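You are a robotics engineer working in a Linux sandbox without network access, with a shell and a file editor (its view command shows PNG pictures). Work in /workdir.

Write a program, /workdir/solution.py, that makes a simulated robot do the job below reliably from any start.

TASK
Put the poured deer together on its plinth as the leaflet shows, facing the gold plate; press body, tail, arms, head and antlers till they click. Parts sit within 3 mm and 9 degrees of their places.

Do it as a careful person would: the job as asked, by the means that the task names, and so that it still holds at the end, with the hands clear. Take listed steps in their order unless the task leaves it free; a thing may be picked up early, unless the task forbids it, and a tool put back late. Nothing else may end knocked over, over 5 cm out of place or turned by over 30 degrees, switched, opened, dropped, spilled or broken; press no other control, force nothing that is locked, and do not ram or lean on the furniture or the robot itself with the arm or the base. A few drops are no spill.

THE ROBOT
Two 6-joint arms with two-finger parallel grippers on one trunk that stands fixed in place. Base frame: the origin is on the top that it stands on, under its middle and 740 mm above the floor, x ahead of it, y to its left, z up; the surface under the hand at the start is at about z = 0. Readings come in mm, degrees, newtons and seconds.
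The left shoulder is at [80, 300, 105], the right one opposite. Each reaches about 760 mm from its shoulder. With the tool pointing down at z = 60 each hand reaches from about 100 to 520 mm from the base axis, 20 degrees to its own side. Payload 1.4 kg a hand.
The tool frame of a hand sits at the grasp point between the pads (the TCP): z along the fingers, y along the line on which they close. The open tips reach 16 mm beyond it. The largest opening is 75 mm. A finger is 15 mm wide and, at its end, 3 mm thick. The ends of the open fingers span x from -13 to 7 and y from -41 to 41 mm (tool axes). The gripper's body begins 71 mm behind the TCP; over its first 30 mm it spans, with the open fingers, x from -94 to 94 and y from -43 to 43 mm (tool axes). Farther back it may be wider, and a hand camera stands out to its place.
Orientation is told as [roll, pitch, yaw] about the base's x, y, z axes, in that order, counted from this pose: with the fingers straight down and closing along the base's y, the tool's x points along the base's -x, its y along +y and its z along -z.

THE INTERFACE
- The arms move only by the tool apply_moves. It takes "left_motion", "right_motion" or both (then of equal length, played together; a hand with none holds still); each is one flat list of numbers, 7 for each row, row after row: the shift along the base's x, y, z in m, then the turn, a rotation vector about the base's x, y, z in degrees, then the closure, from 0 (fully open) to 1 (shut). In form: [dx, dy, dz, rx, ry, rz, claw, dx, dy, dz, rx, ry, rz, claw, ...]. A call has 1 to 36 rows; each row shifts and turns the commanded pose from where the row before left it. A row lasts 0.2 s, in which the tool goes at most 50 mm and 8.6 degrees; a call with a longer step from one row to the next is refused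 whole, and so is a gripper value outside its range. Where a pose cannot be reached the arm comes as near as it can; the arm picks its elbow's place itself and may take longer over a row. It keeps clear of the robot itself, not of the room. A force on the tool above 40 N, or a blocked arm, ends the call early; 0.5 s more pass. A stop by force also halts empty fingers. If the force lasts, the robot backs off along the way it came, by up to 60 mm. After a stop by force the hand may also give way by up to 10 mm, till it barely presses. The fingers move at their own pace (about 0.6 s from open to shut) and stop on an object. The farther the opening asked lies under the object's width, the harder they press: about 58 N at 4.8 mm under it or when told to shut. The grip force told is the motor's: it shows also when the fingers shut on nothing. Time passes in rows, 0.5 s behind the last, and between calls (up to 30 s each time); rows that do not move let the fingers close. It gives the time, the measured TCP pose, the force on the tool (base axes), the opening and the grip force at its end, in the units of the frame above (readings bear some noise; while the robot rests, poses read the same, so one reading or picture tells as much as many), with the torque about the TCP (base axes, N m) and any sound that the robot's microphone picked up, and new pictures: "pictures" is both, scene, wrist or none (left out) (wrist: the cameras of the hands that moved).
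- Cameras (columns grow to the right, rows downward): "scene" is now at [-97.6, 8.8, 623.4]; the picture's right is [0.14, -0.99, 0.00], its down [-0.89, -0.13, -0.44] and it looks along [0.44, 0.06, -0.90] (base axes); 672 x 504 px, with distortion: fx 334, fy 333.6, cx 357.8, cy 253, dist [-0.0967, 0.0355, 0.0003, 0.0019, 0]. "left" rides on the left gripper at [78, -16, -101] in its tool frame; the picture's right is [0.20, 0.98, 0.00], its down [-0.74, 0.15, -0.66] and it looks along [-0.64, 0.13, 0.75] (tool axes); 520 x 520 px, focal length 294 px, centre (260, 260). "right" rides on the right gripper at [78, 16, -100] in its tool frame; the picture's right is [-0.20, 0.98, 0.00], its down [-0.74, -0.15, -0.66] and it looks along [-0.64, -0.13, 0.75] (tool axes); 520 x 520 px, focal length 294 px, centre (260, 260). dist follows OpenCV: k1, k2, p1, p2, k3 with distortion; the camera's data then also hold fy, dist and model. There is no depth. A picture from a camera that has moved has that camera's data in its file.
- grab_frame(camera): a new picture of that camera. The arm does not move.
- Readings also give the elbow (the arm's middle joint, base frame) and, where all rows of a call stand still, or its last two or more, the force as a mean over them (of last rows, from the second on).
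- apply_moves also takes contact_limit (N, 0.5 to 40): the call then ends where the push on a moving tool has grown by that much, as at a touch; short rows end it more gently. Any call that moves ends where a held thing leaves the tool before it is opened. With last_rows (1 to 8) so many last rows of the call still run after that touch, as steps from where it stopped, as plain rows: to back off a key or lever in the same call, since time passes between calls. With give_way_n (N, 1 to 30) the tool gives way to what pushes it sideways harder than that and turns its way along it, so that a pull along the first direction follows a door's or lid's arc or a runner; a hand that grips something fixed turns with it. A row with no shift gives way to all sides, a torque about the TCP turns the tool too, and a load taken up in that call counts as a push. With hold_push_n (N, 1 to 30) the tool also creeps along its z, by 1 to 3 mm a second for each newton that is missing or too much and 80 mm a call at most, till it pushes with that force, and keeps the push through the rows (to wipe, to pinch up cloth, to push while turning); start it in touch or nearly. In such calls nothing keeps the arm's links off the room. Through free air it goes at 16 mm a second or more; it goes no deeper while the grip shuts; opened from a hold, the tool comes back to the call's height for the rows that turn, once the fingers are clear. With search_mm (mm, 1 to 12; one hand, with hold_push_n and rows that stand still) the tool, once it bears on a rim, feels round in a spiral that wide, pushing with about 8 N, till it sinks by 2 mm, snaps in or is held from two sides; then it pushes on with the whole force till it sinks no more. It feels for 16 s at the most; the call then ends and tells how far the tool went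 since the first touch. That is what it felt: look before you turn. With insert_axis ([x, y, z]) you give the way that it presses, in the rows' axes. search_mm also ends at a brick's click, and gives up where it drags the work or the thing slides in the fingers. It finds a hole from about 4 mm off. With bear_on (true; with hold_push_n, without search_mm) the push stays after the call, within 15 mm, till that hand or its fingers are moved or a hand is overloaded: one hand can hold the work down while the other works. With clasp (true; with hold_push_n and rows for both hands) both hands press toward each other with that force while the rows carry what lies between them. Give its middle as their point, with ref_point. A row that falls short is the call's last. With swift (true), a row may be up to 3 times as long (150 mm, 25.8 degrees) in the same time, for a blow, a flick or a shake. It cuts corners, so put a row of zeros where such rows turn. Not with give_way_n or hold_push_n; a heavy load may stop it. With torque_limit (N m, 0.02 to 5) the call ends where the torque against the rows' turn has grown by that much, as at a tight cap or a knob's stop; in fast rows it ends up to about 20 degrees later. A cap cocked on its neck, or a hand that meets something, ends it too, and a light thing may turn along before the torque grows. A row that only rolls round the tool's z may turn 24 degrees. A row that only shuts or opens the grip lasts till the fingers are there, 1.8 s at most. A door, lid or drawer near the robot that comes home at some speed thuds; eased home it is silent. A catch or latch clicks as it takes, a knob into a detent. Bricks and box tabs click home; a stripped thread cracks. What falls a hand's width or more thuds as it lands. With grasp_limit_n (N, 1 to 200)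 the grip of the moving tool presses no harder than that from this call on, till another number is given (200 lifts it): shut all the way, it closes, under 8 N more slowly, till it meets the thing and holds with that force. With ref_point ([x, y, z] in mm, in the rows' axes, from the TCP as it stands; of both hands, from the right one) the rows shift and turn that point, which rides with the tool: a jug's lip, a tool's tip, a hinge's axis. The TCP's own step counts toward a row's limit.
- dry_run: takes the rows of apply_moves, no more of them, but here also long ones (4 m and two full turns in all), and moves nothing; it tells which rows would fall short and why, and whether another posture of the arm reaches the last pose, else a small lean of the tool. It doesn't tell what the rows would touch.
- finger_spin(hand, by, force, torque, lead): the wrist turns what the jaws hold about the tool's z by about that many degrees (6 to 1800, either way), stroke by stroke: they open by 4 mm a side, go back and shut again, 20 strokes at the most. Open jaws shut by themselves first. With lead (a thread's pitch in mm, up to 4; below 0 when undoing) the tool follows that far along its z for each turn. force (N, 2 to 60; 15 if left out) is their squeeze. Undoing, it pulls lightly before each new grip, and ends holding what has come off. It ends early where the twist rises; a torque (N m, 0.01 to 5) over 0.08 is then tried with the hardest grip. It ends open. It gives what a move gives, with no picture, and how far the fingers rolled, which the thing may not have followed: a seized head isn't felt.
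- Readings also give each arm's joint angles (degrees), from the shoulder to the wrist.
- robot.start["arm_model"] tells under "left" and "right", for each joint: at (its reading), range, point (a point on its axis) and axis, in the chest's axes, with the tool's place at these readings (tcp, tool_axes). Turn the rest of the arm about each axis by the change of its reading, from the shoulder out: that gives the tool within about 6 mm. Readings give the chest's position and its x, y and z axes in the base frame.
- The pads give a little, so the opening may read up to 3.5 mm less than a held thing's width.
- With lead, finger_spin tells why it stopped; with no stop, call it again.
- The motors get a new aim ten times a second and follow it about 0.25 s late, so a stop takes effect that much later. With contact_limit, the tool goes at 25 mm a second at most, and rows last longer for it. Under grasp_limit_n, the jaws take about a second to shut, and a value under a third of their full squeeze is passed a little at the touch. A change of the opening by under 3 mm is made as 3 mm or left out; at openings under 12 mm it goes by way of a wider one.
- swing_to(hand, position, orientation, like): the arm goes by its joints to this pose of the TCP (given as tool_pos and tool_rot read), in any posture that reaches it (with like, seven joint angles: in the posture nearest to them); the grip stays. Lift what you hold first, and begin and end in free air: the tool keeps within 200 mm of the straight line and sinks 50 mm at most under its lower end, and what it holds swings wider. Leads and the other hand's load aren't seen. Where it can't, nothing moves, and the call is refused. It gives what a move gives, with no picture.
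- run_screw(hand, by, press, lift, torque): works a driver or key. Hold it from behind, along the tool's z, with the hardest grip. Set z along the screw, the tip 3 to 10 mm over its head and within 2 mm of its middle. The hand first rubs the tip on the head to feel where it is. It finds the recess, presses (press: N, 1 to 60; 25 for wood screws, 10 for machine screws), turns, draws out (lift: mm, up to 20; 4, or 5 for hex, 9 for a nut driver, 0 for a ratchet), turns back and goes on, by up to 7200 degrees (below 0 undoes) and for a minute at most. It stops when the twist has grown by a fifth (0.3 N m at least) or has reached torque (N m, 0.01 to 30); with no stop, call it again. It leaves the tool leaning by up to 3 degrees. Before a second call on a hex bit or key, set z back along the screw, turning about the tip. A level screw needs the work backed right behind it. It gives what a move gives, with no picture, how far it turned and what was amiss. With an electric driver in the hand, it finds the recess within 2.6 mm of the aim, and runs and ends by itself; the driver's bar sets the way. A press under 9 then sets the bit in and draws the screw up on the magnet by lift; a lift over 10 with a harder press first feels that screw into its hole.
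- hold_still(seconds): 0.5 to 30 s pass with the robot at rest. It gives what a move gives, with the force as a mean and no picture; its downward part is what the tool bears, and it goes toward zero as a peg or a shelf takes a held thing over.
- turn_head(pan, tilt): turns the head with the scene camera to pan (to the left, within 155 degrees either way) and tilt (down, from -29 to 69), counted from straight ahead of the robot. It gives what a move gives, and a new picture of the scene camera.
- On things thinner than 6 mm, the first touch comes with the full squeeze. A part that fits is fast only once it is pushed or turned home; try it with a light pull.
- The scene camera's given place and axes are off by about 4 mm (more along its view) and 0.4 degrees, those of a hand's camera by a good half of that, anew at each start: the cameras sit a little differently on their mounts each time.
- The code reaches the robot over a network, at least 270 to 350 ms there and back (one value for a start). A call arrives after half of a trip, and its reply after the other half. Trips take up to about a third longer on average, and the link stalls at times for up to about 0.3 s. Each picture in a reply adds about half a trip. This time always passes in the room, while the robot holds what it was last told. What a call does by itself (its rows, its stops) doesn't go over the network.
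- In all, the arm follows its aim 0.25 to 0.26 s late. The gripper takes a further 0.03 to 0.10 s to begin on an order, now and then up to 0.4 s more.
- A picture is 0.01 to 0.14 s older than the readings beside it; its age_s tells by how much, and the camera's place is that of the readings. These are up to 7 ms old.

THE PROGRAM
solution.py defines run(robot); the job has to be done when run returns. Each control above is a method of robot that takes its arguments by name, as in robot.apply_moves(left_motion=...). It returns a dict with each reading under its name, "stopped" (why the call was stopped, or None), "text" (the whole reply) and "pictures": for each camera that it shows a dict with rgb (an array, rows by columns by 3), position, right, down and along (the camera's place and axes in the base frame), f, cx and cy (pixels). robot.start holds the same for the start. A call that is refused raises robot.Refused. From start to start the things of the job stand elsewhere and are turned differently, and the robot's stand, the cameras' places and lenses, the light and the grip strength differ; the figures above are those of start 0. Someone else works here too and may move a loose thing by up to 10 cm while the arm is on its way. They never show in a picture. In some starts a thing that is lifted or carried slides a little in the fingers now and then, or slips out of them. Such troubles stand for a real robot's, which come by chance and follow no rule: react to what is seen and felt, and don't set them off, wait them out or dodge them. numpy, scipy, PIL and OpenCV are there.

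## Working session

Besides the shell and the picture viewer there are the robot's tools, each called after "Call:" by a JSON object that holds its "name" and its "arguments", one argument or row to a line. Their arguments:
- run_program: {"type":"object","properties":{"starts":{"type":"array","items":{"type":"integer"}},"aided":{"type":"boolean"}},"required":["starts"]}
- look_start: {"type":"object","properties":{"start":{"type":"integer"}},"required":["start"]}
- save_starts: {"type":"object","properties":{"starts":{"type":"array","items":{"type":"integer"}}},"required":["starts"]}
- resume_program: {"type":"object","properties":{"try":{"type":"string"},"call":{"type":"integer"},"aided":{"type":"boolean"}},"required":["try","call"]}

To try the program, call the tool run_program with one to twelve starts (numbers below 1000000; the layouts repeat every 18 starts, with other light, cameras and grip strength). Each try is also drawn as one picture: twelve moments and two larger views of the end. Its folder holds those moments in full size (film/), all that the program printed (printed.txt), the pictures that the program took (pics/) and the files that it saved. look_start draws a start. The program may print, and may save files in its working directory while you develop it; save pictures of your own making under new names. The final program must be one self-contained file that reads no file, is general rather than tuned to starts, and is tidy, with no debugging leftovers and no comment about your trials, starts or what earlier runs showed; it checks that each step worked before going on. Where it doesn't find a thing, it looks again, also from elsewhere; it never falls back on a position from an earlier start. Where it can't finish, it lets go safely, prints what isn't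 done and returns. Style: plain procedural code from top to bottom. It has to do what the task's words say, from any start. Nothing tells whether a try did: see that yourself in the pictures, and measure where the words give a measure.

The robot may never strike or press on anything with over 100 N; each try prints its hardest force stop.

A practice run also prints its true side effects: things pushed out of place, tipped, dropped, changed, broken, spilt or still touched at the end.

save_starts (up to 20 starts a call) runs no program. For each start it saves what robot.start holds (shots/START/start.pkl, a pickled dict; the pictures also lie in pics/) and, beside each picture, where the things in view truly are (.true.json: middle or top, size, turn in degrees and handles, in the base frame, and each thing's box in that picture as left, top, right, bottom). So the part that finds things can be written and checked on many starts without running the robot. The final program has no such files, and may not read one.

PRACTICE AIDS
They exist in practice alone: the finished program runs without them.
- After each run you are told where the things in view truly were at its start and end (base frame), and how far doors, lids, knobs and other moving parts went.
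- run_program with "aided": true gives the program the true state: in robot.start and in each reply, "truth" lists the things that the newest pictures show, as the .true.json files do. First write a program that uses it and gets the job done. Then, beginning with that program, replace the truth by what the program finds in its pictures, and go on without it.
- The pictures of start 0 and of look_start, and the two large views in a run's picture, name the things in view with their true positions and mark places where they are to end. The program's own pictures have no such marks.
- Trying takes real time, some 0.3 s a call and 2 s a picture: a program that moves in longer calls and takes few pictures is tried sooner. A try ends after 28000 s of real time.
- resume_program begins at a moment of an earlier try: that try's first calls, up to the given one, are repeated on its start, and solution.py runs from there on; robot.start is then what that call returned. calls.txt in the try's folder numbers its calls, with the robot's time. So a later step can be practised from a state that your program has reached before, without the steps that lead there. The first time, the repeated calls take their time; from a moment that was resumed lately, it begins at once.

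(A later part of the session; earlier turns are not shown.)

```bash
cd /workdir && cat src/75_looking.py src/80_handling.py
```

```text
# ---------------------------------------------------------------- looking

ON_TABLE = ("rack", "plinth", "body", "head", "first leg", "second leg", "collar", "orange arm", "green arm")
IN_RACK = ("gold antler", "blue antler", "tail")
SEEN_WELL, LEAST_MERIT = 0.6, 0.33
HELD_DOUBT = np.array([1, 0.4, 1, 2, 3, 2])
MOVED_DOUBT = np.array([3, 3, 0, 0, 0, 3])


@cache
def view_candidates(aside):
    """Turns of a camera, each with a downward ray that passes above the fingers in its picture, and a distance factor."""
    chance, count = np.random.default_rng(0), 60000
    R = Rotation.random(count, random_state=chance).as_matrix()
    spots = np.c_[chance.uniform((-0.55, -0.3), (0.55, 0), (count, 2)) * aside + (0, -0.33), np.ones(count)]
    rays = np.einsum("nij,nj->ni", R, spots / np.linalg.norm(spots, axis=1, keepdims=True))
    down = rays[:, 2] < -0.2
    return R[down], rays[down], chance.uniform(1, 1.8, down.sum())


def viewing_joints(hand, point, distance, dislike, subjects=(), partner_at=()):
    """Joint angles at which a hand's camera has a free view of the point, from a direction that is little disliked."""
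    R, rays, far = view_candidates(len(partner_at) > 0)
    cameras = np.tile(np.eye(4), (len(rays), 1, 1))
    cameras[:, :3, :3], cameras[:, :3, 3] = R, point - rays * distance * far[:, None]
    q = joints_at(hand, cameras @ inverse(hands[hand]["mount"]))
    room, partner = room_at(hand, q), other(hand)
    costs = dislike(rays) + 2.5 * far + np.abs(q - joints_now(hand)).max(1) / 200 - np.minimum(room, 20) / 40
    order = cheapest(np.where(room > 6, costs, np.inf), 2400)
    for some in (order[i:i + 200] for i in range(0, len(order), 200)):
        some = some[free_gaps(hand, q[some], hands[hand]["width"]) > 14]
        if not len(some):
            continue
        balls = padded(arm_balls(hand, q[some], hands[hand]["width"]))
        sight = point - rays[some, None] * np.arange(24, 130, 5)[:, None]
        sight = np.concatenate([sight, np.full(sight.shape[:2] + (1,), 3.0)], -1)
        gaps = gaps_to_things(sight, poses_without(*subjects))
        gaps = np.minimum(gaps, gaps_to_arm(sight, partner, joints_now(partner)[None], hands[partner]["width"]))
        for angles in partner_at:
            for part, margin in ((balls[:, :2 * len(FINGER_BALLS)], 26), (balls[:, 2 * len(FINGER_BALLS):], 34)):
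                gaps = np.minimum(gaps, gaps_to_arm(part, partner, angles[None], hands[partner]["width"] + 2 * FINGER_GAP) - margin)
        if (gaps > 0).any():
            return q[some[np.argmax(gaps > 0)]]
    return None


def from_above(elevation):
    return lambda rays: ((np.degrees(np.arcsin(-rays[:, 2])) - elevation) / 20) ** 2


def hand_views(robot, *cameras):
    """Pictures of the hands' cameras, taken at rest."""
    reply = play(robot, **{hand + "_motion": row(hand, REST) for hand in cameras}, pictures="wrist")
    return {hand: {**make_view(reply["pictures"][hand]), "pose": pose_of((hand, "camera"))} for hand in cameras}


def scene_view(robot):
    return make_view(robot.grab_frame(camera="scene")["pictures"]["scene"])


def table_doubt(name, pose, spread):
    if things.get(name, {}).get("fallen"):
        return spread, spread, 4, 10, 10, 10
    upright = pose[2, 2] > 0.99 and kind_of(name) not in PEGGED
    return (spread, spread, 0.05, 0.05, 0.05, 6) if upright else (spread, spread, 1.5, 5, 5, 8)


def find_in(view, name, spread=10):
    """Put a loose thing where the picture's colours best speak for it. Tells whether they do anywhere."""
    options = [(merit, None, pose) for merit, pose in sightings(view, name, things.get(name, {}).get("fallen", False))]
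    if name in IN_RACK and "rack" in things:
        merit, pose = sighting_on_rack(view, name)
        options = [option for option in options if things.get(name, {}).get("fallen")] + [(merit + 0.45, "rack", pose)]
    merit, on, pose = max(options, key=lambda option: option[0], default=(0, None, None))
    if merit < LEAST_MERIT:
        return False
    place_thing(name, on, pose, (0.5, 0.5, 0.3, 2.5, 2.5, 3) if on else table_doubt(name, pose, spread))
    return True


def study(views, reach=330):
    """Update the belief from hand pictures. Gives the share of each thing's outline that was found."""
    eyes = [view["pose"][:3, 3] for view in views.values()]
    names = [name for name, pose in poses_without("leaflet").items() if np.linalg.norm(eyes - pose[:3, 3], axis=1).min() < reach]
    met = take_in(views, names + [hand for hand in views if not held_by(hand)])
    for hand, view in views.items():
        view["pose"] = pose_of((hand, "camera"))
    return {name: share for name, (share, _) in met.items()}


def refit_held(view, hand, name):
    """Turn a part that may have slid in the fingers to where its colours show in the hand's picture."""
    evidence, pad = evidence_for(view, name), frame(PAD_SPOTS[0])
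    poses = [pad @ frame(R=about(1, angle)) @ inverse(pad) @ things[name]["pose"] for angle in range(-50, 51, 10)]
    gains = [colour_fit(view, evidence, name, pose_of(hand) @ pose, 25)[0] for pose in poses]
    place_thing(name, hand, poses[np.argmax(gains)], (4, 0.5, 4, 3, 7, 3))


def look(robot, *cameras):
    """Take pictures with the hands' cameras and study them."""
    views = hand_views(robot, *cameras)
    loads = {hand: held_by(hand) for hand in cameras if held_by(hand)}
    for name in loads.values():
        add_doubt(name, 0.2 * HELD_DOUBT)
    seen = study(views)
    for hand, name in loads.items():
        if name not in seen:
            refit_held(views[hand], hand, name)
            seen = study(views)
    return seen


def expect(seen, *names):
    for name in names:
        if name is not None and name not in seen:
            raise Trouble(f"the {name} is not where it should be")


def nearer_hand(point):
    return "left" if point[1] > 0 else "right"


def aim_camera(robot, point, distance, dislike, subjects=(), hand=None):
    """Bring a free hand's camera to bear on the point. Gives that hand."""
    for each in [hand] if hand else (nearer_hand(point), other(nearer_hand(point))):
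        if held_by(each):
            continue
        if not held_by(other(each)):
            park(robot, other(each))
        q = viewing_joints(each, point, distance, dislike, subjects)
        if q is not None:
            travel(robot, each, q)
            return each
    raise Trouble("no camera gets a free view")


def close_view(robot, name, elevation, rays):
    """A hand's picture of where a thing is believed to be, from a direction unlike the rays, to which that is added."""
    def dislike(options):
        return from_above(elevation)(options) + sum(4 * np.maximum(options @ ray - 0.6, 0) for ray in rays)

    point = middle_of(name, pose_of(name))
    riders = [thing for thing in things if bottom_of(thing) == bottom_of(name)]
    hand = aim_camera(robot, point, {"rack": 270, "plinth": 200}.get(name, 165), dislike, riders)
    view = hand_views(robot, hand)[hand]
    rays.append(unit(point - view["pose"][:3, 3]))
    return hand, view


def confirm(robot, name):
    """Tells whether a thing is about where it is believed to be."""
    rays = []
    for _ in range(2):
        hand, view = close_view(robot, name, 35, rays)
        add_doubt(bottom_of(name), MOVED_DOUBT)
        if study({hand: view}).get(name, 0) > SEEN_WELL:
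            return True
    return False


def inspect(robot, name):
    """Look closely at where a loose thing is believed to be, until two views agree on how it lies. Tells whether they do."""
    rays = []
    for _ in range(4):
        before = pose_of(name)
        hand, view = close_view(robot, name, 55, rays)
        if things[name]["on"] == "rack":
            study({hand: view})
        if not find_in(view, name):
            if len(rays) > 1:
                break
        elif study({hand: view}).get(name, 0) > SEEN_WELL and lie_alike(name, before, pose_of(name)):
            return True
    return False


def lie_alike(name, a, b):
    step = difference(a, b)
    if kind_of(name) == "leg":
        step[3:] = angle_between(a[:3, 2], b[:3, 2])
    if name == "rack":
        step[5] = wrapped(2 * step[5]) / 2
    return np.linalg.norm(step[:3]) < 30 and np.linalg.norm(step[3:]) < 25


def seek(robot, name):
    """Find a loose thing: where it was last seen, then with the head's camera, then with the hands' all over the table."""
    if name in IN_RACK and name not in things and "rack" in things:
        place_thing(name, "rack", post_poses(name)[4], np.ones(6))
    if name in things and inspect(robot, name):
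        return
    for hand in HANDS:
        if not held_by(hand):
            park(robot, hand)
    if find_in(scene_view(robot), name) and inspect(robot, name):
        return
    for x, y in ((300, 380), (180, 120), (430, 150), (430, -150), (180, -120), (300, -380)):
        hand = aim_camera(robot, np.array([x, y, 0.0]), 300, from_above(65))
        if find_in(hand_views(robot, hand)[hand], name) and inspect(robot, name):
            return
    raise Trouble(f"the {name} is nowhere to be seen")


def seek_with_load(robot, name):
    seek(robot, name)
    for part in [part for part in things if name == "rack" == things[part]["on"]]:
        seek(robot, part)


def check_table(robot):
    """Find anew the loose things that the head's camera does not see in their places."""
    view = scene_view(robot)
    for name in [name for name in ON_TABLE if things[name]["on"] is None]:
        gain, area, _ = colour_fit(view, evidence_for(view, name), name, pose_of(name), 7)
        if -np.inf < gain < -0.15 * area:
            find_in(view, name)
            seek_with_load(robot, name)


def survey(robot):
    """Find all the things, first from afar and then from close by."""
    start_belief(robot.start)
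    take_in({hand: make_view(robot.start["pictures"][hand]) for hand in HANDS}, HANDS)
    view = make_view(robot.start["pictures"]["scene"])
    for parked in (False, True):
        place_thing("leaflet", None, sighting_of_leaflet(view)[1], np.zeros(6))
        for name in ON_TABLE + IN_RACK:
            find_in(view, name)
        if not parked:
            for hand in HANDS:
                park(robot, hand)
            things.clear()
            view = scene_view(robot)
    for name in sorted(ON_TABLE + IN_RACK, key=lambda name: (name in IN_RACK, name not in things, name in things and pose_of(name)[1, 3])):
        seek(robot, name)
# ---------------------------------------------------------------- handling parts

GRIP_N, FULL_GRIP, TOUCH_N = 40, 200, 5
PUSHES = (12, 17, 22, 27, 32, 36)
SEATED_DOUBT = (0.25, 0.25, 0.25, 0.7, 0.7, 1.5)
LET_GO_DOUBT = (1, 1, 1.5, 3, 3, 3)
FEELERS = ((0, 0), (0, 0), (1.2, 0), (-1.2, 0), (0, 1.2), (0, -1.2))


def reach_for(robot, hand, name, grasp, width, cameras):
    """Bring the open fingers round a part, steering by pictures."""
    open_in_the_clear(robot, hand, width + 2 * FINGER_GAP)
    add_doubt(bottom_of(name), HELD_DOUBT / 2 if things[name]["on"] in HANDS else MOVED_DOUBT)
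    for back in (BACK_OFF + 45, BACK_OFF):
        q = joints_at(hand, backed(pose_of(name) @ grasp, back))
        if back == BACK_OFF or room_at(hand, q) > 3 and free_gaps(hand, q[None], hands[hand]["width"])[0] > 8:
            travel(robot, hand, q)
            expect(look(robot, *cameras), name)
    settle(robot, hand, backed(pose_of(name) @ grasp, BACK_OFF), 1.2)
    glide(robot, hand, pose_of(name) @ grasp, 7)
    expect(look(robot, *cameras), name)
    settle(robot, hand, pose_of(name) @ grasp, 0.7)


def grip(robot, hand, name, grasp, width):
    """Shut the fingers on a part."""
    pose = inverse(pose_of(hand)) @ pose_of(name)
    hands[hand]["closure"] = 1.0
    drive(robot, hand, [REST], grasp_limit_n=GRIP_N)
    if not max(width - 5.5, 2) < hands[hand]["width"] < width + 3:
        set_opening(robot, hand, max(width, hands[hand]["width"]) + 2 * FINGER_GAP)
        raise Trouble(f"the fingers missed the {name}")
    place_thing(name, hand, frame((0, -(pose @ grasp)[1, 3], 0)) @ pose, HELD_DOUBT)
    things[name].update(width=width, fallen=False)


def let_go(robot, hand, width):
    set_opening(robot, hand, width + 2 * FINGER_GAP)
    back_away(robot, hand)


def pick(robot, name, plan):
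    hand, lift = plan["hand"], lift_for(name)
    park(robot, other(hand))
    reach_for(robot, hand, name, plan["grasp"], plan["width"], [hand])
    grip(robot, hand, name, plan["grasp"], plan["width"])
    glide(robot, hand, raised(pose_of(hand), lift + 2), 5)
    expect(look(robot, hand), name)


def hand_over(robot, name, plan):
    giver, taker = plan["hand"], plan["to"]
    park(robot, taker)
    travel(robot, giver, joints_at(giver, plan["pose"] @ plan["grasp"]))
    reach_for(robot, taker, name, plan["hold"], plan["span"], HANDS)
    grip(robot, taker, name, plan["hold"], plan["span"])
    let_go(robot, giver, plan["width"])
    expect(look(robot, *HANDS), name)


def hidden_shares(hand, name, rays):
    """For each of the rays, the share of a held part that other things or its hand hide from that side."""
    points = apply(pose_of(name), skin(name)[::len(skin(name)) // 40])
    sight = points[None, :, None] - rays[:, None, None] * np.arange(3, 90, 3)[:, None]
    sight = np.concatenate([sight, np.zeros(sight.shape[:3] + (1,))], -1).reshape(-1, sight.shape[2], 4)
    gaps = np.minimum(gaps_to_things(sight, poses_without(name), 2), gaps_to_arm(sight, hand, joints_now(hand)[None], hands[hand]["width"]))
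    return (gaps < 0).reshape(len(rays), -1).mean(1)


def post_watcher(robot, hand, name, on, poses):
    """Bring the other hand's camera to watch a part from the side while the hand goes through the poses. Gives the cameras."""
    point, own = pose_of(name)[:3, 3] - 4 * UP, pose_of((hand, "camera"))[:3, 3]
    sides = np.array([about(2, azimuth) @ about(1, dip)[:, 0] for azimuth in range(0, 360, 12) for dip in (14, 26, 40, 55)])
    hidden = hidden_shares(hand, name, sides)

    def dislike(rays):
        shunned = 2 * (rays @ unit(point - own)) ** 2 + 1.5 * (rays @ poses[0][:3, 1]) ** 2
        return from_above(22)(rays) + shunned + 5 * hidden[np.argmax(rays @ sides.T, 1)]

    q = viewing_joints(other(hand), point, 150, dislike, [name, on], [joints_at(hand, T) for T in poses])
    if q is None or route(other(hand), q) is None:
        return [hand]
    travel(robot, other(hand), q)
    return list(HANDS)


def lower(robot, hand, goal):
    """Lower the hand through the poses goal(height) until it meets resistance. Gives the height that is left."""
    level = (pose_of(hand) - goal(0))[2, 3]
    while True:
        target = level - 12 if level > 17 else -6
        reply = drive(robot, hand, steps_along(hand, straight_line(hand, goal(target), 1.5)), contact_limit=TOUCH_N)
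        before, level = level, (pose_of(hand) - goal(0))[2, 3]
        if reply["stopped"]:
            return level
        if target < 0 or level > before - 6:
            drive(robot, hand, [np.r_[0, 0, max(level - target - 2, 0), 0, 0, 0]])
            return level


def insert(robot, hand, name, goal, level, deep_enough, cameras):
    """Line a held part up over its place by pictures and lower it in; where it sticks, try again a little aside."""
    for feeler in FEELERS:
        aside = frame(pose_of(name)[:3, :2] @ feeler * (1, 1, 0))
        for _ in range(3):
            settle(robot, hand, aside @ goal(level + 3), 0.6)
            expect(look(robot, *cameras), name)
            if np.linalg.norm(difference(aside @ goal(level + 3), pose_of(hand))[:2]) < 1:
                break
        level = lower(robot, hand, lambda height: aside @ goal(height))
        if level < deep_enough:
            return
    raise Trouble(f"the {name} does not go in")


def press(robot, hand, name):
    """Press a held part straight down in its place, harder and harder, until it clicks.

    The joints are springs: to press with a force, each is told to go on by as much as that force bends it.
    """
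    park(robot, other(hand))
    q, point = joints_for(hand, hands[hand]["read"]), things[name]["pose"][:3, 3]
    torques = push_torques(hand, q, point)
    flex = np.r_[0, arm_error(hand)[SAG] * torques[1:5], 0]

    def ramp(first, last, rows):
        angles = q + np.linspace(first, last, rows + 1)[:, None] * (torques / JOINT_SPRINGS + flex)
        return drive(robot, hand, steps_through(tool_at(hand, angles)), grasp_limit_n=FULL_GRIP)

    pushes = np.unique(np.minimum([0, *PUSHES], hardest_push(hand, q, point)))
    for before, force in zip(pushes, pushes[1:]):
        if ramp(before, force, 5)["stopped"]:
            return
        drift = apply(hands[hand]["read"], point) - apply(tool_at(hand, q + force * flex), point)
        if has_clicked(name) or np.hypot(*drift[:2]) > 6:
            break
    ramp(force, 2, 10)


def has_clicked(name):
    return belief["clicks"] > things[name].get("clicks before", np.inf)


def leave(robot, hand, name, on, cameras):
    """Let go of a part that has been set down, and see how it stands."""
    width = things[name]["width"]
    add_doubt(name, HELD_DOUBT)
    if on:
        add_doubt(bottom_of(on), MOVED_DOUBT / 2)
    look(robot, *cameras)
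    place_thing(name, on, inverse(pose_of(on)) @ pose_of(name), LET_GO_DOUBT)
    let_go(robot, hand, width)
    add_doubt(bottom_of(name), MOVED_DOUBT / 2)
    expect(look(robot, *cameras), name)


def put(robot, name, plan):
    """Set a held part down on the table, in the rack or in its place."""
    hand, on, pose = plan["hand"], plan["to"], plan["pose"]
    mouth = MOUTH[kind_of(name)] if on else 0
    clicking = kind_of(name) in CLICKING and on == PLACES[name][0]
    seat = PLACES[name][1] if clicking else pose

    def goal(height):
        return raised(pose_of(on) @ seat, height) @ inverse(things[name]["pose"])

    park(robot, other(hand))
    add_doubt(name, HELD_DOUBT / 2)
    if on:
        add_doubt(bottom_of(on), MOVED_DOUBT)
    for height in (mouth + 45, mouth + 7):
        q = joints_at(hand, goal(height))
        if height == mouth + 7 or room_at(hand, q) > 3 and free_gaps(hand, q[None], hands[hand]["width"])[0] > 12:
            travel(robot, hand, q)
            expect(look(robot, hand), name, on)
    lowest = arm_balls(hand, joints_at(hand, goal(CATCH * clicking))[None], hands[hand]["width"])
    if gaps_to_things(lowest, poses_without(name))[0] < -1:
        raise Trouble(f"the {name} has slid too far in the fingers")
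    cameras = [hand]
    if on:
        cameras = post_watcher(robot, hand, name, on, [*map(goal, np.linspace(mouth + 7, 0, 3)), backed(goal(0), BACK_OFF)])
    if clicking:
        things[name]["clicks before"] = belief["clicks"]
    insert(robot, hand, name, goal, mouth, CATCH + 2.5 if clicking or not on else 2, cameras)
    if clicking and np.allclose(pose, seat) and not has_clicked(name):
        press(robot, hand, name)
        cameras = [hand]
    leave(robot, hand, name, on, cameras)
    if on is None and pose[2, 2] > 0.99:
        place_thing(name, None, standing(*pose_of(name)[:2, 3], 0, heading(pose_of(name)[:3, 0])), table_doubt(name, pose, 2))


def press_home(robot, name, plan):
    """Take a new hold of a part that stands in its place, and press it."""
    hand, host = plan["hand"], things[name]["on"]
    park(robot, other(hand))
    reach_for(robot, hand, name, plan["grasp"], plan["width"], [hand])
    grip(robot, hand, name, plan["grasp"], plan["width"])
    press(robot, hand, name)
    leave(robot, hand, name, host, [hand])
    if not has_clicked(name):
        raise Trouble(f"the {name} does not click")


def lay_down(robot, hand):
    """Set what a hand holds down on a clear spot, whichever way up it hangs."""
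    name = held_by(hand)
    corners, width = apply(things[name]["pose"], SHAPES[name]["corners"]), things[name]["width"]
    park(robot, other(hand))
    for tilt, spot in product((0, 25, 50), free_spots(name)):
        T = frame((*spot, 0), tool_axes(heading(spot - arm_base(hand)[:2]), tilt))
        T = raised(T, -min(apply(T, corners)[:, 2].min(), apply(T, (0, 0, 16))[2]))
        q = joints_at(hand, np.array([raised(T, LIFT), raised(T, -6), backed(T, BACK_OFF)]))
        if room_at(hand, q).min() > 4 and free_gaps(hand, q[:1], width + 2 * FINGER_GAP)[0] > 8:
            travel(robot, hand, q[0])
            lower(robot, hand, lambda height: raised(T, height))
            mark_fallen(name)
            let_go(robot, hand, width)
            return
    raise Trouble(f"there is no room to put the {name} down")
```

```bash
cd /workdir && cat src/90_job.py dev/debug.py dev/full.py dev/mk.sh dev/mkr.py dev/r1.py dev/show.py dev/hist.py dev/stats.py dev/ed.py dev/why.py
```

```text
# ---------------------------------------------------------------- the job

MOST_STEPS, MOST_TROUBLES = 30, 10


def misfit(name, pose):
    """How far a part at pose is from its place: mm aside, mm too high, and degrees."""
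    place = pose_of(PLACES[name][0]) @ PLACES[name][1]
    step = difference(pose, place)
    angle = angle_between(pose[:3, 2], UP) if kind_of(name) == "leg" else np.linalg.norm(step[3:])
    return np.hypot(*step[:2]), step[2], angle


def is_home(name):
    if things[name]["on"] != PLACES[name][0]:
        return False
    aside, high, angle = misfit(name, pose_of(name))
    return has_clicked(name) if kind_of(name) in CLICKING else aside < 2 and high < 2 and angle < 5


def awaits_press(name):
    if things[name]["on"] != PLACES[name][0] or kind_of(name) not in CLICKING:
        return False
    aside, high, angle = misfit(name, pose_of(name))
    return aside < 3 and high < CATCH + 3 and angle < 15


def free_hands(robot):
    """Take both hands out of whatever they are close to."""
    for hand in HANDS:
        drive(robot, hand, [REST] * 3)
    for hand in HANDS:
        name = held_by(hand)
        if name in PLACES and has_clicked(name):
            place_thing(name, *PLACES[name], SEATED_DOUBT)
            let_go(robot, hand, things[name]["width"])
        elif free_gaps(hand, joints_now(hand)[None], hands[hand]["width"])[0] < 4 and not name:
            back_away(robot, hand)
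    for hand in filter(held_by, HANDS):
        q = joints_at(hand, np.array([raised(pose_of(hand), height) for height in range(0, 64, 4)]))
        clear = (free_gaps(hand, q, hands[hand]["width"]) > 6) | (room_at(hand, q) < 2)
        if not clear[0]:
            glide(robot, hand, raised(pose_of(hand), 4 * np.argmax(np.r_[clear, True])), 4)


def recover(robot, name):
    """After a step has gone wrong: free the hands, and make sure of where the part and its place are."""
    free_hands(robot)
    if has_clicked(name):
        return
    for hand in HANDS:
        park(robot, hand)
    check_table(robot)
    for thing in dict.fromkeys(("plinth", bottom_of(name))):
        if thing in ("plinth", "rack") and things[thing]["on"] is None and not confirm(robot, thing):
            seek_with_load(robot, thing)
    if things[name]["on"] in HANDS:
        add_doubt(name, HELD_DOUBT)
        expect(look(robot, things[name]["on"]), name)
        return
    fell_from = things[name].pop("fell_from", None)
    if fell_from is not None and name in PLACES and misfit(name, fell_from)[0] < 5:
        place_thing(name, PLACES[name][0], raised(PLACES[name][1], CATCH / 2), LET_GO_DOUBT)
    if things[name]["on"] is None and things[name].get("fallen") or not confirm(robot, name):
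        things[name]["fallen"] = things[name].get("fallen") or things[name]["on"] is not None
        seek(robot, name)


def carry_on(robot, name, plan):
    """Do the first stretch of a plan."""
    holder = things[name]["on"]
    if plan is None and holder in HANDS:
        lay_down(robot, holder)
        seek(robot, name)
    elif plan is None:
        raise Trouble(f"there is no way to take hold of the {name}")
    elif "to" not in plan:
        press_home(robot, name, plan)
    elif holder not in HANDS:
        pick(robot, name, plan)
    elif plan["to"] in HANDS:
        hand_over(robot, name, plan)
    else:
        put(robot, name, plan)


def bring(robot, name):
    """Bring a part home, step by step, planning anew from what is seen after each."""
    shunned, troubles, unsure = [], 0, False
    for step in range(MOST_STEPS):
        plan = None
        try:
            if unsure:
                recover(robot, name)
            elif step == 0:
                check_table(robot)
            unsure = False
            if is_home(name):
                place_thing(name, PLACES[name][0], PLACES[name][1] if kind_of(name) != "collar" else things[name]["pose"], SEATED_DOUBT)
                return
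            plan = plan_press(name, shunned) if awaits_press(name) else plan_carry(name, shunned)
            carry_on(robot, name, plan)
        except Trouble as trouble:
            print(f"{name}: {trouble}")
            shunned, troubles, unsure = shunned + [plan] * (plan is not None), troubles + 1, True
            if troubles == MOST_TROUBLES:
                break
    raise Trouble(f"the {name} could not be brought home")


def shift_plinth(robot):
    """Move the plinth a little where the arms could hardly build on it as it stands."""
    plan = plan_plinth()
    if plan is None:
        return
    try:
        pick(robot, "plinth", plan)
        put(robot, "plinth", plan)
    except Trouble as trouble:
        print(f"plinth: {trouble}")
        recover(robot, "plinth")
        if things["plinth"]["on"] in HANDS:
            put(robot, "plinth", plan)


def withdraw(robot):
    """Put down what the hands still hold and take them out of the way."""
    try:
        free_hands(robot)
        for hand in filter(held_by, HANDS):
            lay_down(robot, hand)
        for hand in HANDS:
            park(robot, hand)
    except Trouble as trouble:
        print(f"The hands could not be cleared: {trouble}.")


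def run(robot):
    left = list(PLACES)
    try:
        survey(robot)
        shift_plinth(robot)
        while left:
            bring(robot, left[0])
            left.pop(0)
    except Trouble as trouble:
        print(f"Stopping: {trouble}.")
    withdraw(robot)
    print(f"Not done: {', '.join(left)}." if left else "The deer is put together.")
# ---- development hooks
import pickle as _pickle, time as _time, copy as _copy, traceback as _tb
np.set_printoptions(precision=1, suppress=True, linewidth=200)
DBG={'calls':0,'truth':[], 'log':[], 'reply':None,'t0':_time.time()}
_out=open('out.txt','w')
def say(*a): print(f"[{DBG['calls']}]",*a,file=_out,flush=True)
import builtins as _b
def print(*a,**k):
    if 'file' not in k: say('!!',*a)
    _b.print(*a,**k)
class _Spy:
    def __init__(s,robot): s._r=robot; s.start=robot.start; s.Refused=robot.Refused
    def __getattr__(s,k):
        f=getattr(s._r,k)
        def g(**kw):
            r=f(**kw); DBG['calls']+=1
            if k=='apply_moves': DBG['reply']=r
            DBG.setdefault('moves',[]).append((DBG['calls'],k,kw,{a:b for a,b in r.items() if a not in ('pictures',)}))
            if r.get('truth'): DBG['truth']=r['truth']
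            for c,p in (r.get('pictures') or {}).items(): DBG.setdefault('pics',{})[c]=(DBG['calls'],p)
            extra=[l for l in r['text'].split('\n') if not l.startswith(('truth','The true','picture','left_','right_','time_s','chest','head pan','left joints','right joints','stops so far')) and l.strip()]
            txt=' | '.join(extra).replace('the force on the tool changed by as much as was asked; the commanded pose now lies on the row\'s line, as far along as the tool got','touch')
            if k!='grab_frame' and txt : say('  ~',txt[:200])
            return r
        return g
def snapshot(): return _copy.deepcopy((things,hands,belief))
def restore(s):
    for a,b in zip((things,hands,belief),_copy.deepcopy(s)): a.clear(); a.update(b)
def short(n): return n if n in HANDS else ''.join(w[:2] for w in n.split()) if ' ' in n else n[:4]
def _slim(s):
    s[2]['cov']=s[2]['cov'].astype(np.float64); return s
def hook(name,before=None,after=None):
    f=globals()[name]
    def g(*a,**k):
        x=before(*a,**k) if before else None
        r=f(*a,**k)
        if after: after(r,x,*a,**k)
        return r
    globals()[name]=g
def _after_study(met,before,views,*a,**k):
    DBG['log'].append({'call':DBG['calls'],'pics':{h:DBG['pics'][h] for h in views},'before':before,'after':snapshot(),'truth':DBG['truth'],'met':met})
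    say('look',''.join(h[0] for h in views),' '.join(f'{short(n)}:{100*s:.0f}' for n,s in met.items()))
hook('study',lambda *a,**k:snapshot(),_after_study)
def _plan(p,t,name,shunned):
    if p is None: say('plan',name,None); return
    tilt=lambda P:int(angle_between((P@p['grasp'])[:3,2],-UP))
    say('plan',name,p['hand'],'to',p.get('to','PRESS'),round(p['cost'],1),'pad',apply(p['grasp'],(-1,0,9)).round(0),'tilt',tilt(pose_of(name)),
        tilt(pose_of(p['to'])@p['pose']) if p.get('to','left') not in HANDS else '',f'{_time.process_time()-t:.0f}s')
for _n in ('plan_carry','plan_press'): hook(_n,lambda *a:_time.process_time(),_plan)
def _F(hand): return DBG['reply'].get(hand+'_force')
hook('lower',lambda robot,hand,goal:say('above',difference(pose_of(hand),goal(0))),lambda r,x,robot,hand,goal:say('down',difference(pose_of(hand),goal(0)),'F',_F(hand)))
hook('grip',lambda robot,hand,name,grasp,width:difference(pose_of(hand),pose_of(name)@grasp),lambda r,x,robot,hand,name,grasp,width:say('grip',name,x,round(width,1),hands[hand]['width']))
def _after_drive(r,x,robot,hand,steps,**k):
    if k.get('grasp_limit_n')==200: say('  press F',r.get(hand+'_force'),'w',hands[hand]['width'],'moved',difference(pose_of(hand),DBG['p0']))
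hook('drive',None,_after_drive)
hook('press',lambda robot,hand,name:DBG.update(p0=pose_of(hand)))
hook('leave',None,lambda r,x,robot,hand,name,on,c:say('left',name,'on',on,difference(things[name]['pose'],PLACES[name][1]) if name in PLACES and on==PLACES[name][0] else ''))
hook('seek',lambda robot,name:say('seek',name))
hook('refit_held',lambda view,hand,name:things[name]['pose'].copy(),lambda r,x,view,hand,name:say('refit',name,difference(things[name]['pose'],x)))
def _scene(v,x,robot): DBG.setdefault('scenes',[]).append((DBG['calls'],snapshot(),{k:(cv2.imencode('.png',a)[1] if k=='rgb' else a) for k,a in DBG['pics']['scene'][1].items()}))
hook('scene_view',None,_scene)
def dump():
    for e in DBG['log']:
        e['pics']={h:(c,{k:(cv2.imencode('.png',v)[1] if k=='rgb' else v) for k,v in p.items()}) for h,(c,p) in e['pics'].items()}
    _pickle.dump(DBG['log'],open('log.pkl','wb'))
    _pickle.dump(DBG['moves'],open('moves.pkl','wb'))
    _pickle.dump(DBG.get('scenes'),open('scenes.pkl','wb'))
    say('real time',int(_time.time()-DBG['t0']),'cpu',int(_time.process_time()))
_run=run
def run(robot):
    try: _run(_Spy(robot))
    except Exception: say(_tb.format_exc()); raise
    finally: dump()
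#!/bin/bash
cd /workdir; cat src/*.py dev/debug.py dev/$1.py > solution.py; python -m py_compile solution.py && wc -l solution.py
# usage: mkr.py script run:start:call ...   builds solution.py with embedded beliefs; the one whose hand pose matches robot.start is used
import sys,pickle,base64,zlib,glob
snaps=[]
for a in sys.argv[2:]:
    r,s,c=a.split(':'); L=pickle.load(open(f'/workdir/runs/{int(r):03d}_start{s}/log.pkl','rb'))
    e=[e for e in L if e['call']<=int(c)][-1]; snaps.append((int(c),e['after']))
src=''.join(open(f).read() for f in sorted(glob.glob('/workdir/src/*.py')))+open('/workdir/dev/debug.py').read()
src+=f'''
import zlib as _z, base64 as _64
_SNAPS=_pickle.loads(_z.decompress(_64.b64decode({base64.b64encode(zlib.compress(pickle.dumps(snaps)))!r})))
def run(robot):
    c,s=min(_SNAPS,key=lambda s:sum(np.linalg.norm(s[1][1][h]['read'][:3,3]-robot.start[h+'_tool_pos']) for h in HANDS))
    restore(s); DBG['calls']=c; robot=_Spy(robot)
    for h in HANDS: hands[h]['read'],hands[h]['width']=read_pose(robot.start,h),robot.start[h+'_grip_width']
    try: script(robot)
    except Exception: say(_tb.format_exc())
    finally: dump()
'''+open(f'/workdir/dev/{sys.argv[1]}.py').read()
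open('/workdir/solution.py','w').write(src); compile(src,'s','exec'); print('built')
def script(robot):
    hand=[h for h in HANDS if held_by(h)][0]; name=held_by(hand); on,seat=PLACES[name]
    def goal(height): return raised(pose_of(on) @ seat, height) @ inverse(things[name]["pose"])
    def rep(tag): say(tag,difference(pose_of(name),pose_of(on)@seat),'F',DBG['reply'][hand+'_force'],DBG['reply'][hand+'_torque'])
    lower(robot,hand,goal); look(robot,*HANDS); rep('contact')
    q, point = joints_for(hand, hands[hand]["read"]), things[name]["pose"][:3, 3]
    torques = push_torques(hand, q, point); flex = np.r_[0, arm_error(hand)[SAG] * torques[1:5], 0]; lag=torques / JOINT_SPRINGS + flex
    T0=hands[hand]['read']; P=apply(T0,point)
    def cmd(force,tw): return tool_at(hand,joints_for(hand,frame(P)@frame(R=turn(tw))@frame(-P)@T0)+force*lag)
    state=[0,np.zeros(3)]
    def go(force,tw,n):
        tw=np.array(tw,float)
        drive(robot,hand,steps_through([cmd(state[0]+(force-state[0])*t,state[1]+(tw-state[1])*t) for t in np.linspace(0,1,n+1)])); state[:]=[force,tw]
        rep(f'{force} {tw}')
    go(6,(0,0,0),4); look(robot,*HANDS); rep('seen')
    for a in (2,4,6,2,-2,-4,-6,-2,0): go(6,(0,0,a),3)
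    look(robot,*HANDS); rep('seen')
    for tw in ((3,0,0),(0,3,0),(-3,0,0),(0,-3,0),(0,0,0)): go(6,tw,4)
    look(robot,*HANDS); rep('seen')
    for f in (10,14,18,22): go(f,(0,0,0),4)
    go(2,(0,0,0),8); look(robot,*HANDS); rep('seen')
# usage: show.py run start thing half call[:hand]...
exec(open('/workdir/dev/logs.py').read())
L=load(sys.argv[1],'start'+sys.argv[2]); name=sys.argv[3].replace('_',' '); half=float(sys.argv[4]); ims=[]
for a in sys.argv[5:]:
    raw=a.endswith('r'); before=a.endswith('b'); c=int(a.rstrip('rb')); e=[e for e in L if e['call']==c][-1]
    for h in e['pics']:
        restore(e['after']); centre=None if name=='-' else middle_of(name,pose_of(name))
        ims.append(overlay(e,h,'before' if before else 'after',centre,half,400 if len(sys.argv)>7 else 520,not raw))
tiles(ims,min(len(ims),3 if len(ims)!=4 else 2))
exec(open('/workdir/dev/logs.py').read())
np.set_printoptions(precision=1)
L=load(sys.argv[1],'start'+sys.argv[2]); a,b=int(sys.argv[3]),int(sys.argv[4])
for e in L:
    if a<=e['call']<=b:
        restore(e['after']); tr=[t for t in e['truth'] if 'plinth' in t['name']]
        print(e['call'],list(e['pics']),'L',arm_error('left')[:12],'R',arm_error('right')[:12],pose_of('plinth')[:2,3] if 'plinth' in things else '',tr and tr[0]['centre'][:2])
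exec(open('/workdir/dev/base.py').read())
for s in map(int,sys.argv[1:]):
    st=pickle.load(open(f'shots/{s}/start.pkl','rb')); start_belief(st)
    for n,(on,T) in truth_all(start_truth(s)).items(): place_thing(n,on,T,np.ones(6))
    line=[]; t0=time.time()
    for n in ('body','first leg','second leg'):
        if n not in things: place_thing(n,None,standing(650,500),np.ones(6))
    c0=assembly_cost(pose_of('plinth')); p=plan_plinth(); head=f'{c0:.0f}'
    if p: head+=f"->{assembly_cost(p['pose']):.0f} {difference(p['pose'],pose_of('plinth'))[[0,1,5]].round()} {int(time.time()-t0)}s"; place_thing('plinth',None,p['pose'],np.ones(6))
    for name in PLACES:
        if name not in things: place_thing(name,*PLACES[name],np.ones(6)); continue
        txt=''
        for k in range(5):
            p=plan_carry(name,[])
            if p is None: txt+=' FAIL'; break
            ti=lambda P:int(angle_between((P@p['grasp'])[:3,2],-UP))
            if k==0: txt+=f"({p['cost']:.0f})"
            txt+=f" {p['hand'][0].upper()}"+(f"{ti(pose_of(name))}" if things[name]['on'] not in HANDS else '')
            if p['to'] in HANDS:
                place_thing(name,p['to'],inverse(p['hold']),np.ones(6)); things[name]['width']=p['span']; txt+='>'; continue
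            done=p['to']==PLACES[name][0]
            txt+=f">{'' if done else (p['to'] or 'table')[0]}{ti(pose_of(p['to'])@p['pose'])}"+('^' if done and p['pose'][2,3]>PLACES[name][1][2,3]+1 else '')
            place_thing(name,p['to'],p['pose'],np.ones(6))
            if done:
                if txt[-1]=='^' and kind_of(name) in CLICKING:
                    p=plan_press(name,[]); txt+=' NOPRESS' if p is None else f" p{p['hand'][0].upper()}{ti(pose_of(name))}({p['cost']:.0f})"
                break
        place_thing(name,*PLACES[name],np.ones(6)); line.append(''.join(w[:2] for w in name.split())+txt)
    print(s,head,'|'.join(line[2:]),int(time.time()-t0),flush=True)
def sub(p,a,b):
    p='/workdir/'+p; s=open(p).read(); assert a in s,(p,a); open(p,'w').write(s.replace(a,b))
def between(p,a,b,new):
    p='/workdir/'+p; s=open(p).read(); i=s.index(a); j=s.index(b,i) if b else len(s); open(p,'w').write(s[:i]+new+s[j:])
exec(open('/workdir/dev/base.py').read())
def setup(s,name):
    st=pickle.load(open(f'shots/{s}/start.pkl','rb')); start_belief(st)
    for n,(on,T) in truth_all(start_truth(s)).items(): place_thing(n,on,T,np.ones(6))
    for n in PLACES:
        if n==name: break
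        place_thing(n,*PLACES[n],np.ones(6))
def describe(G,cost,k=3):
    out=[]
    for g in cheapest(cost,400):
        key=(tuple(np.round(G[g][:3,2],1)),tuple(np.round(G[g][:3,0],1)))
        if key not in [o[0] for o in out]: out.append((key,f"{cost[g]:.1f} z{G[g][:3,2].round(1)} x{G[g][:3,0].round(1)} p{apply(G[g],(-1,0,9)).round(0)}"))
    return ' ; '.join(o[1] for o in out[:k])
if __name__=='__main__':
  for a in sys.argv[1:]:
    s,name=a.split(':'); name=name.replace('_',' '); setup(int(s),name)
    G,W,D=grasps_of(name); P=pose_of(name); F=pose_of(PLACES[name][0])@PLACES[name][1]
    print('==',a,len(G),'at',P[:3,3].round(0),'up',P[2,:3].round(1),'x',round(heading(P[:3,0])),'final',F[:3,3].round(0),round(heading(F[:3,0])))
    for h in HANDS:
        c=stance_costs(h,name,[P],G,W,LIFT)[0]+D; f=final_costs(h,name,G,W)[1].min(0)+D
        T=F@G; reach=(room_at(h,joints_at(h,T))>3)&(room_at(h,joints_at(h,raised(T,MOUTH[kind_of(name)]+6)))>3)&(T[:,2,2]<0.1)
        print('  ',h,'start',np.isfinite(c).sum(),describe(G,c,2)); print('       final',np.isfinite(f).sum(),'of',reach.sum(),describe(G,f))
```

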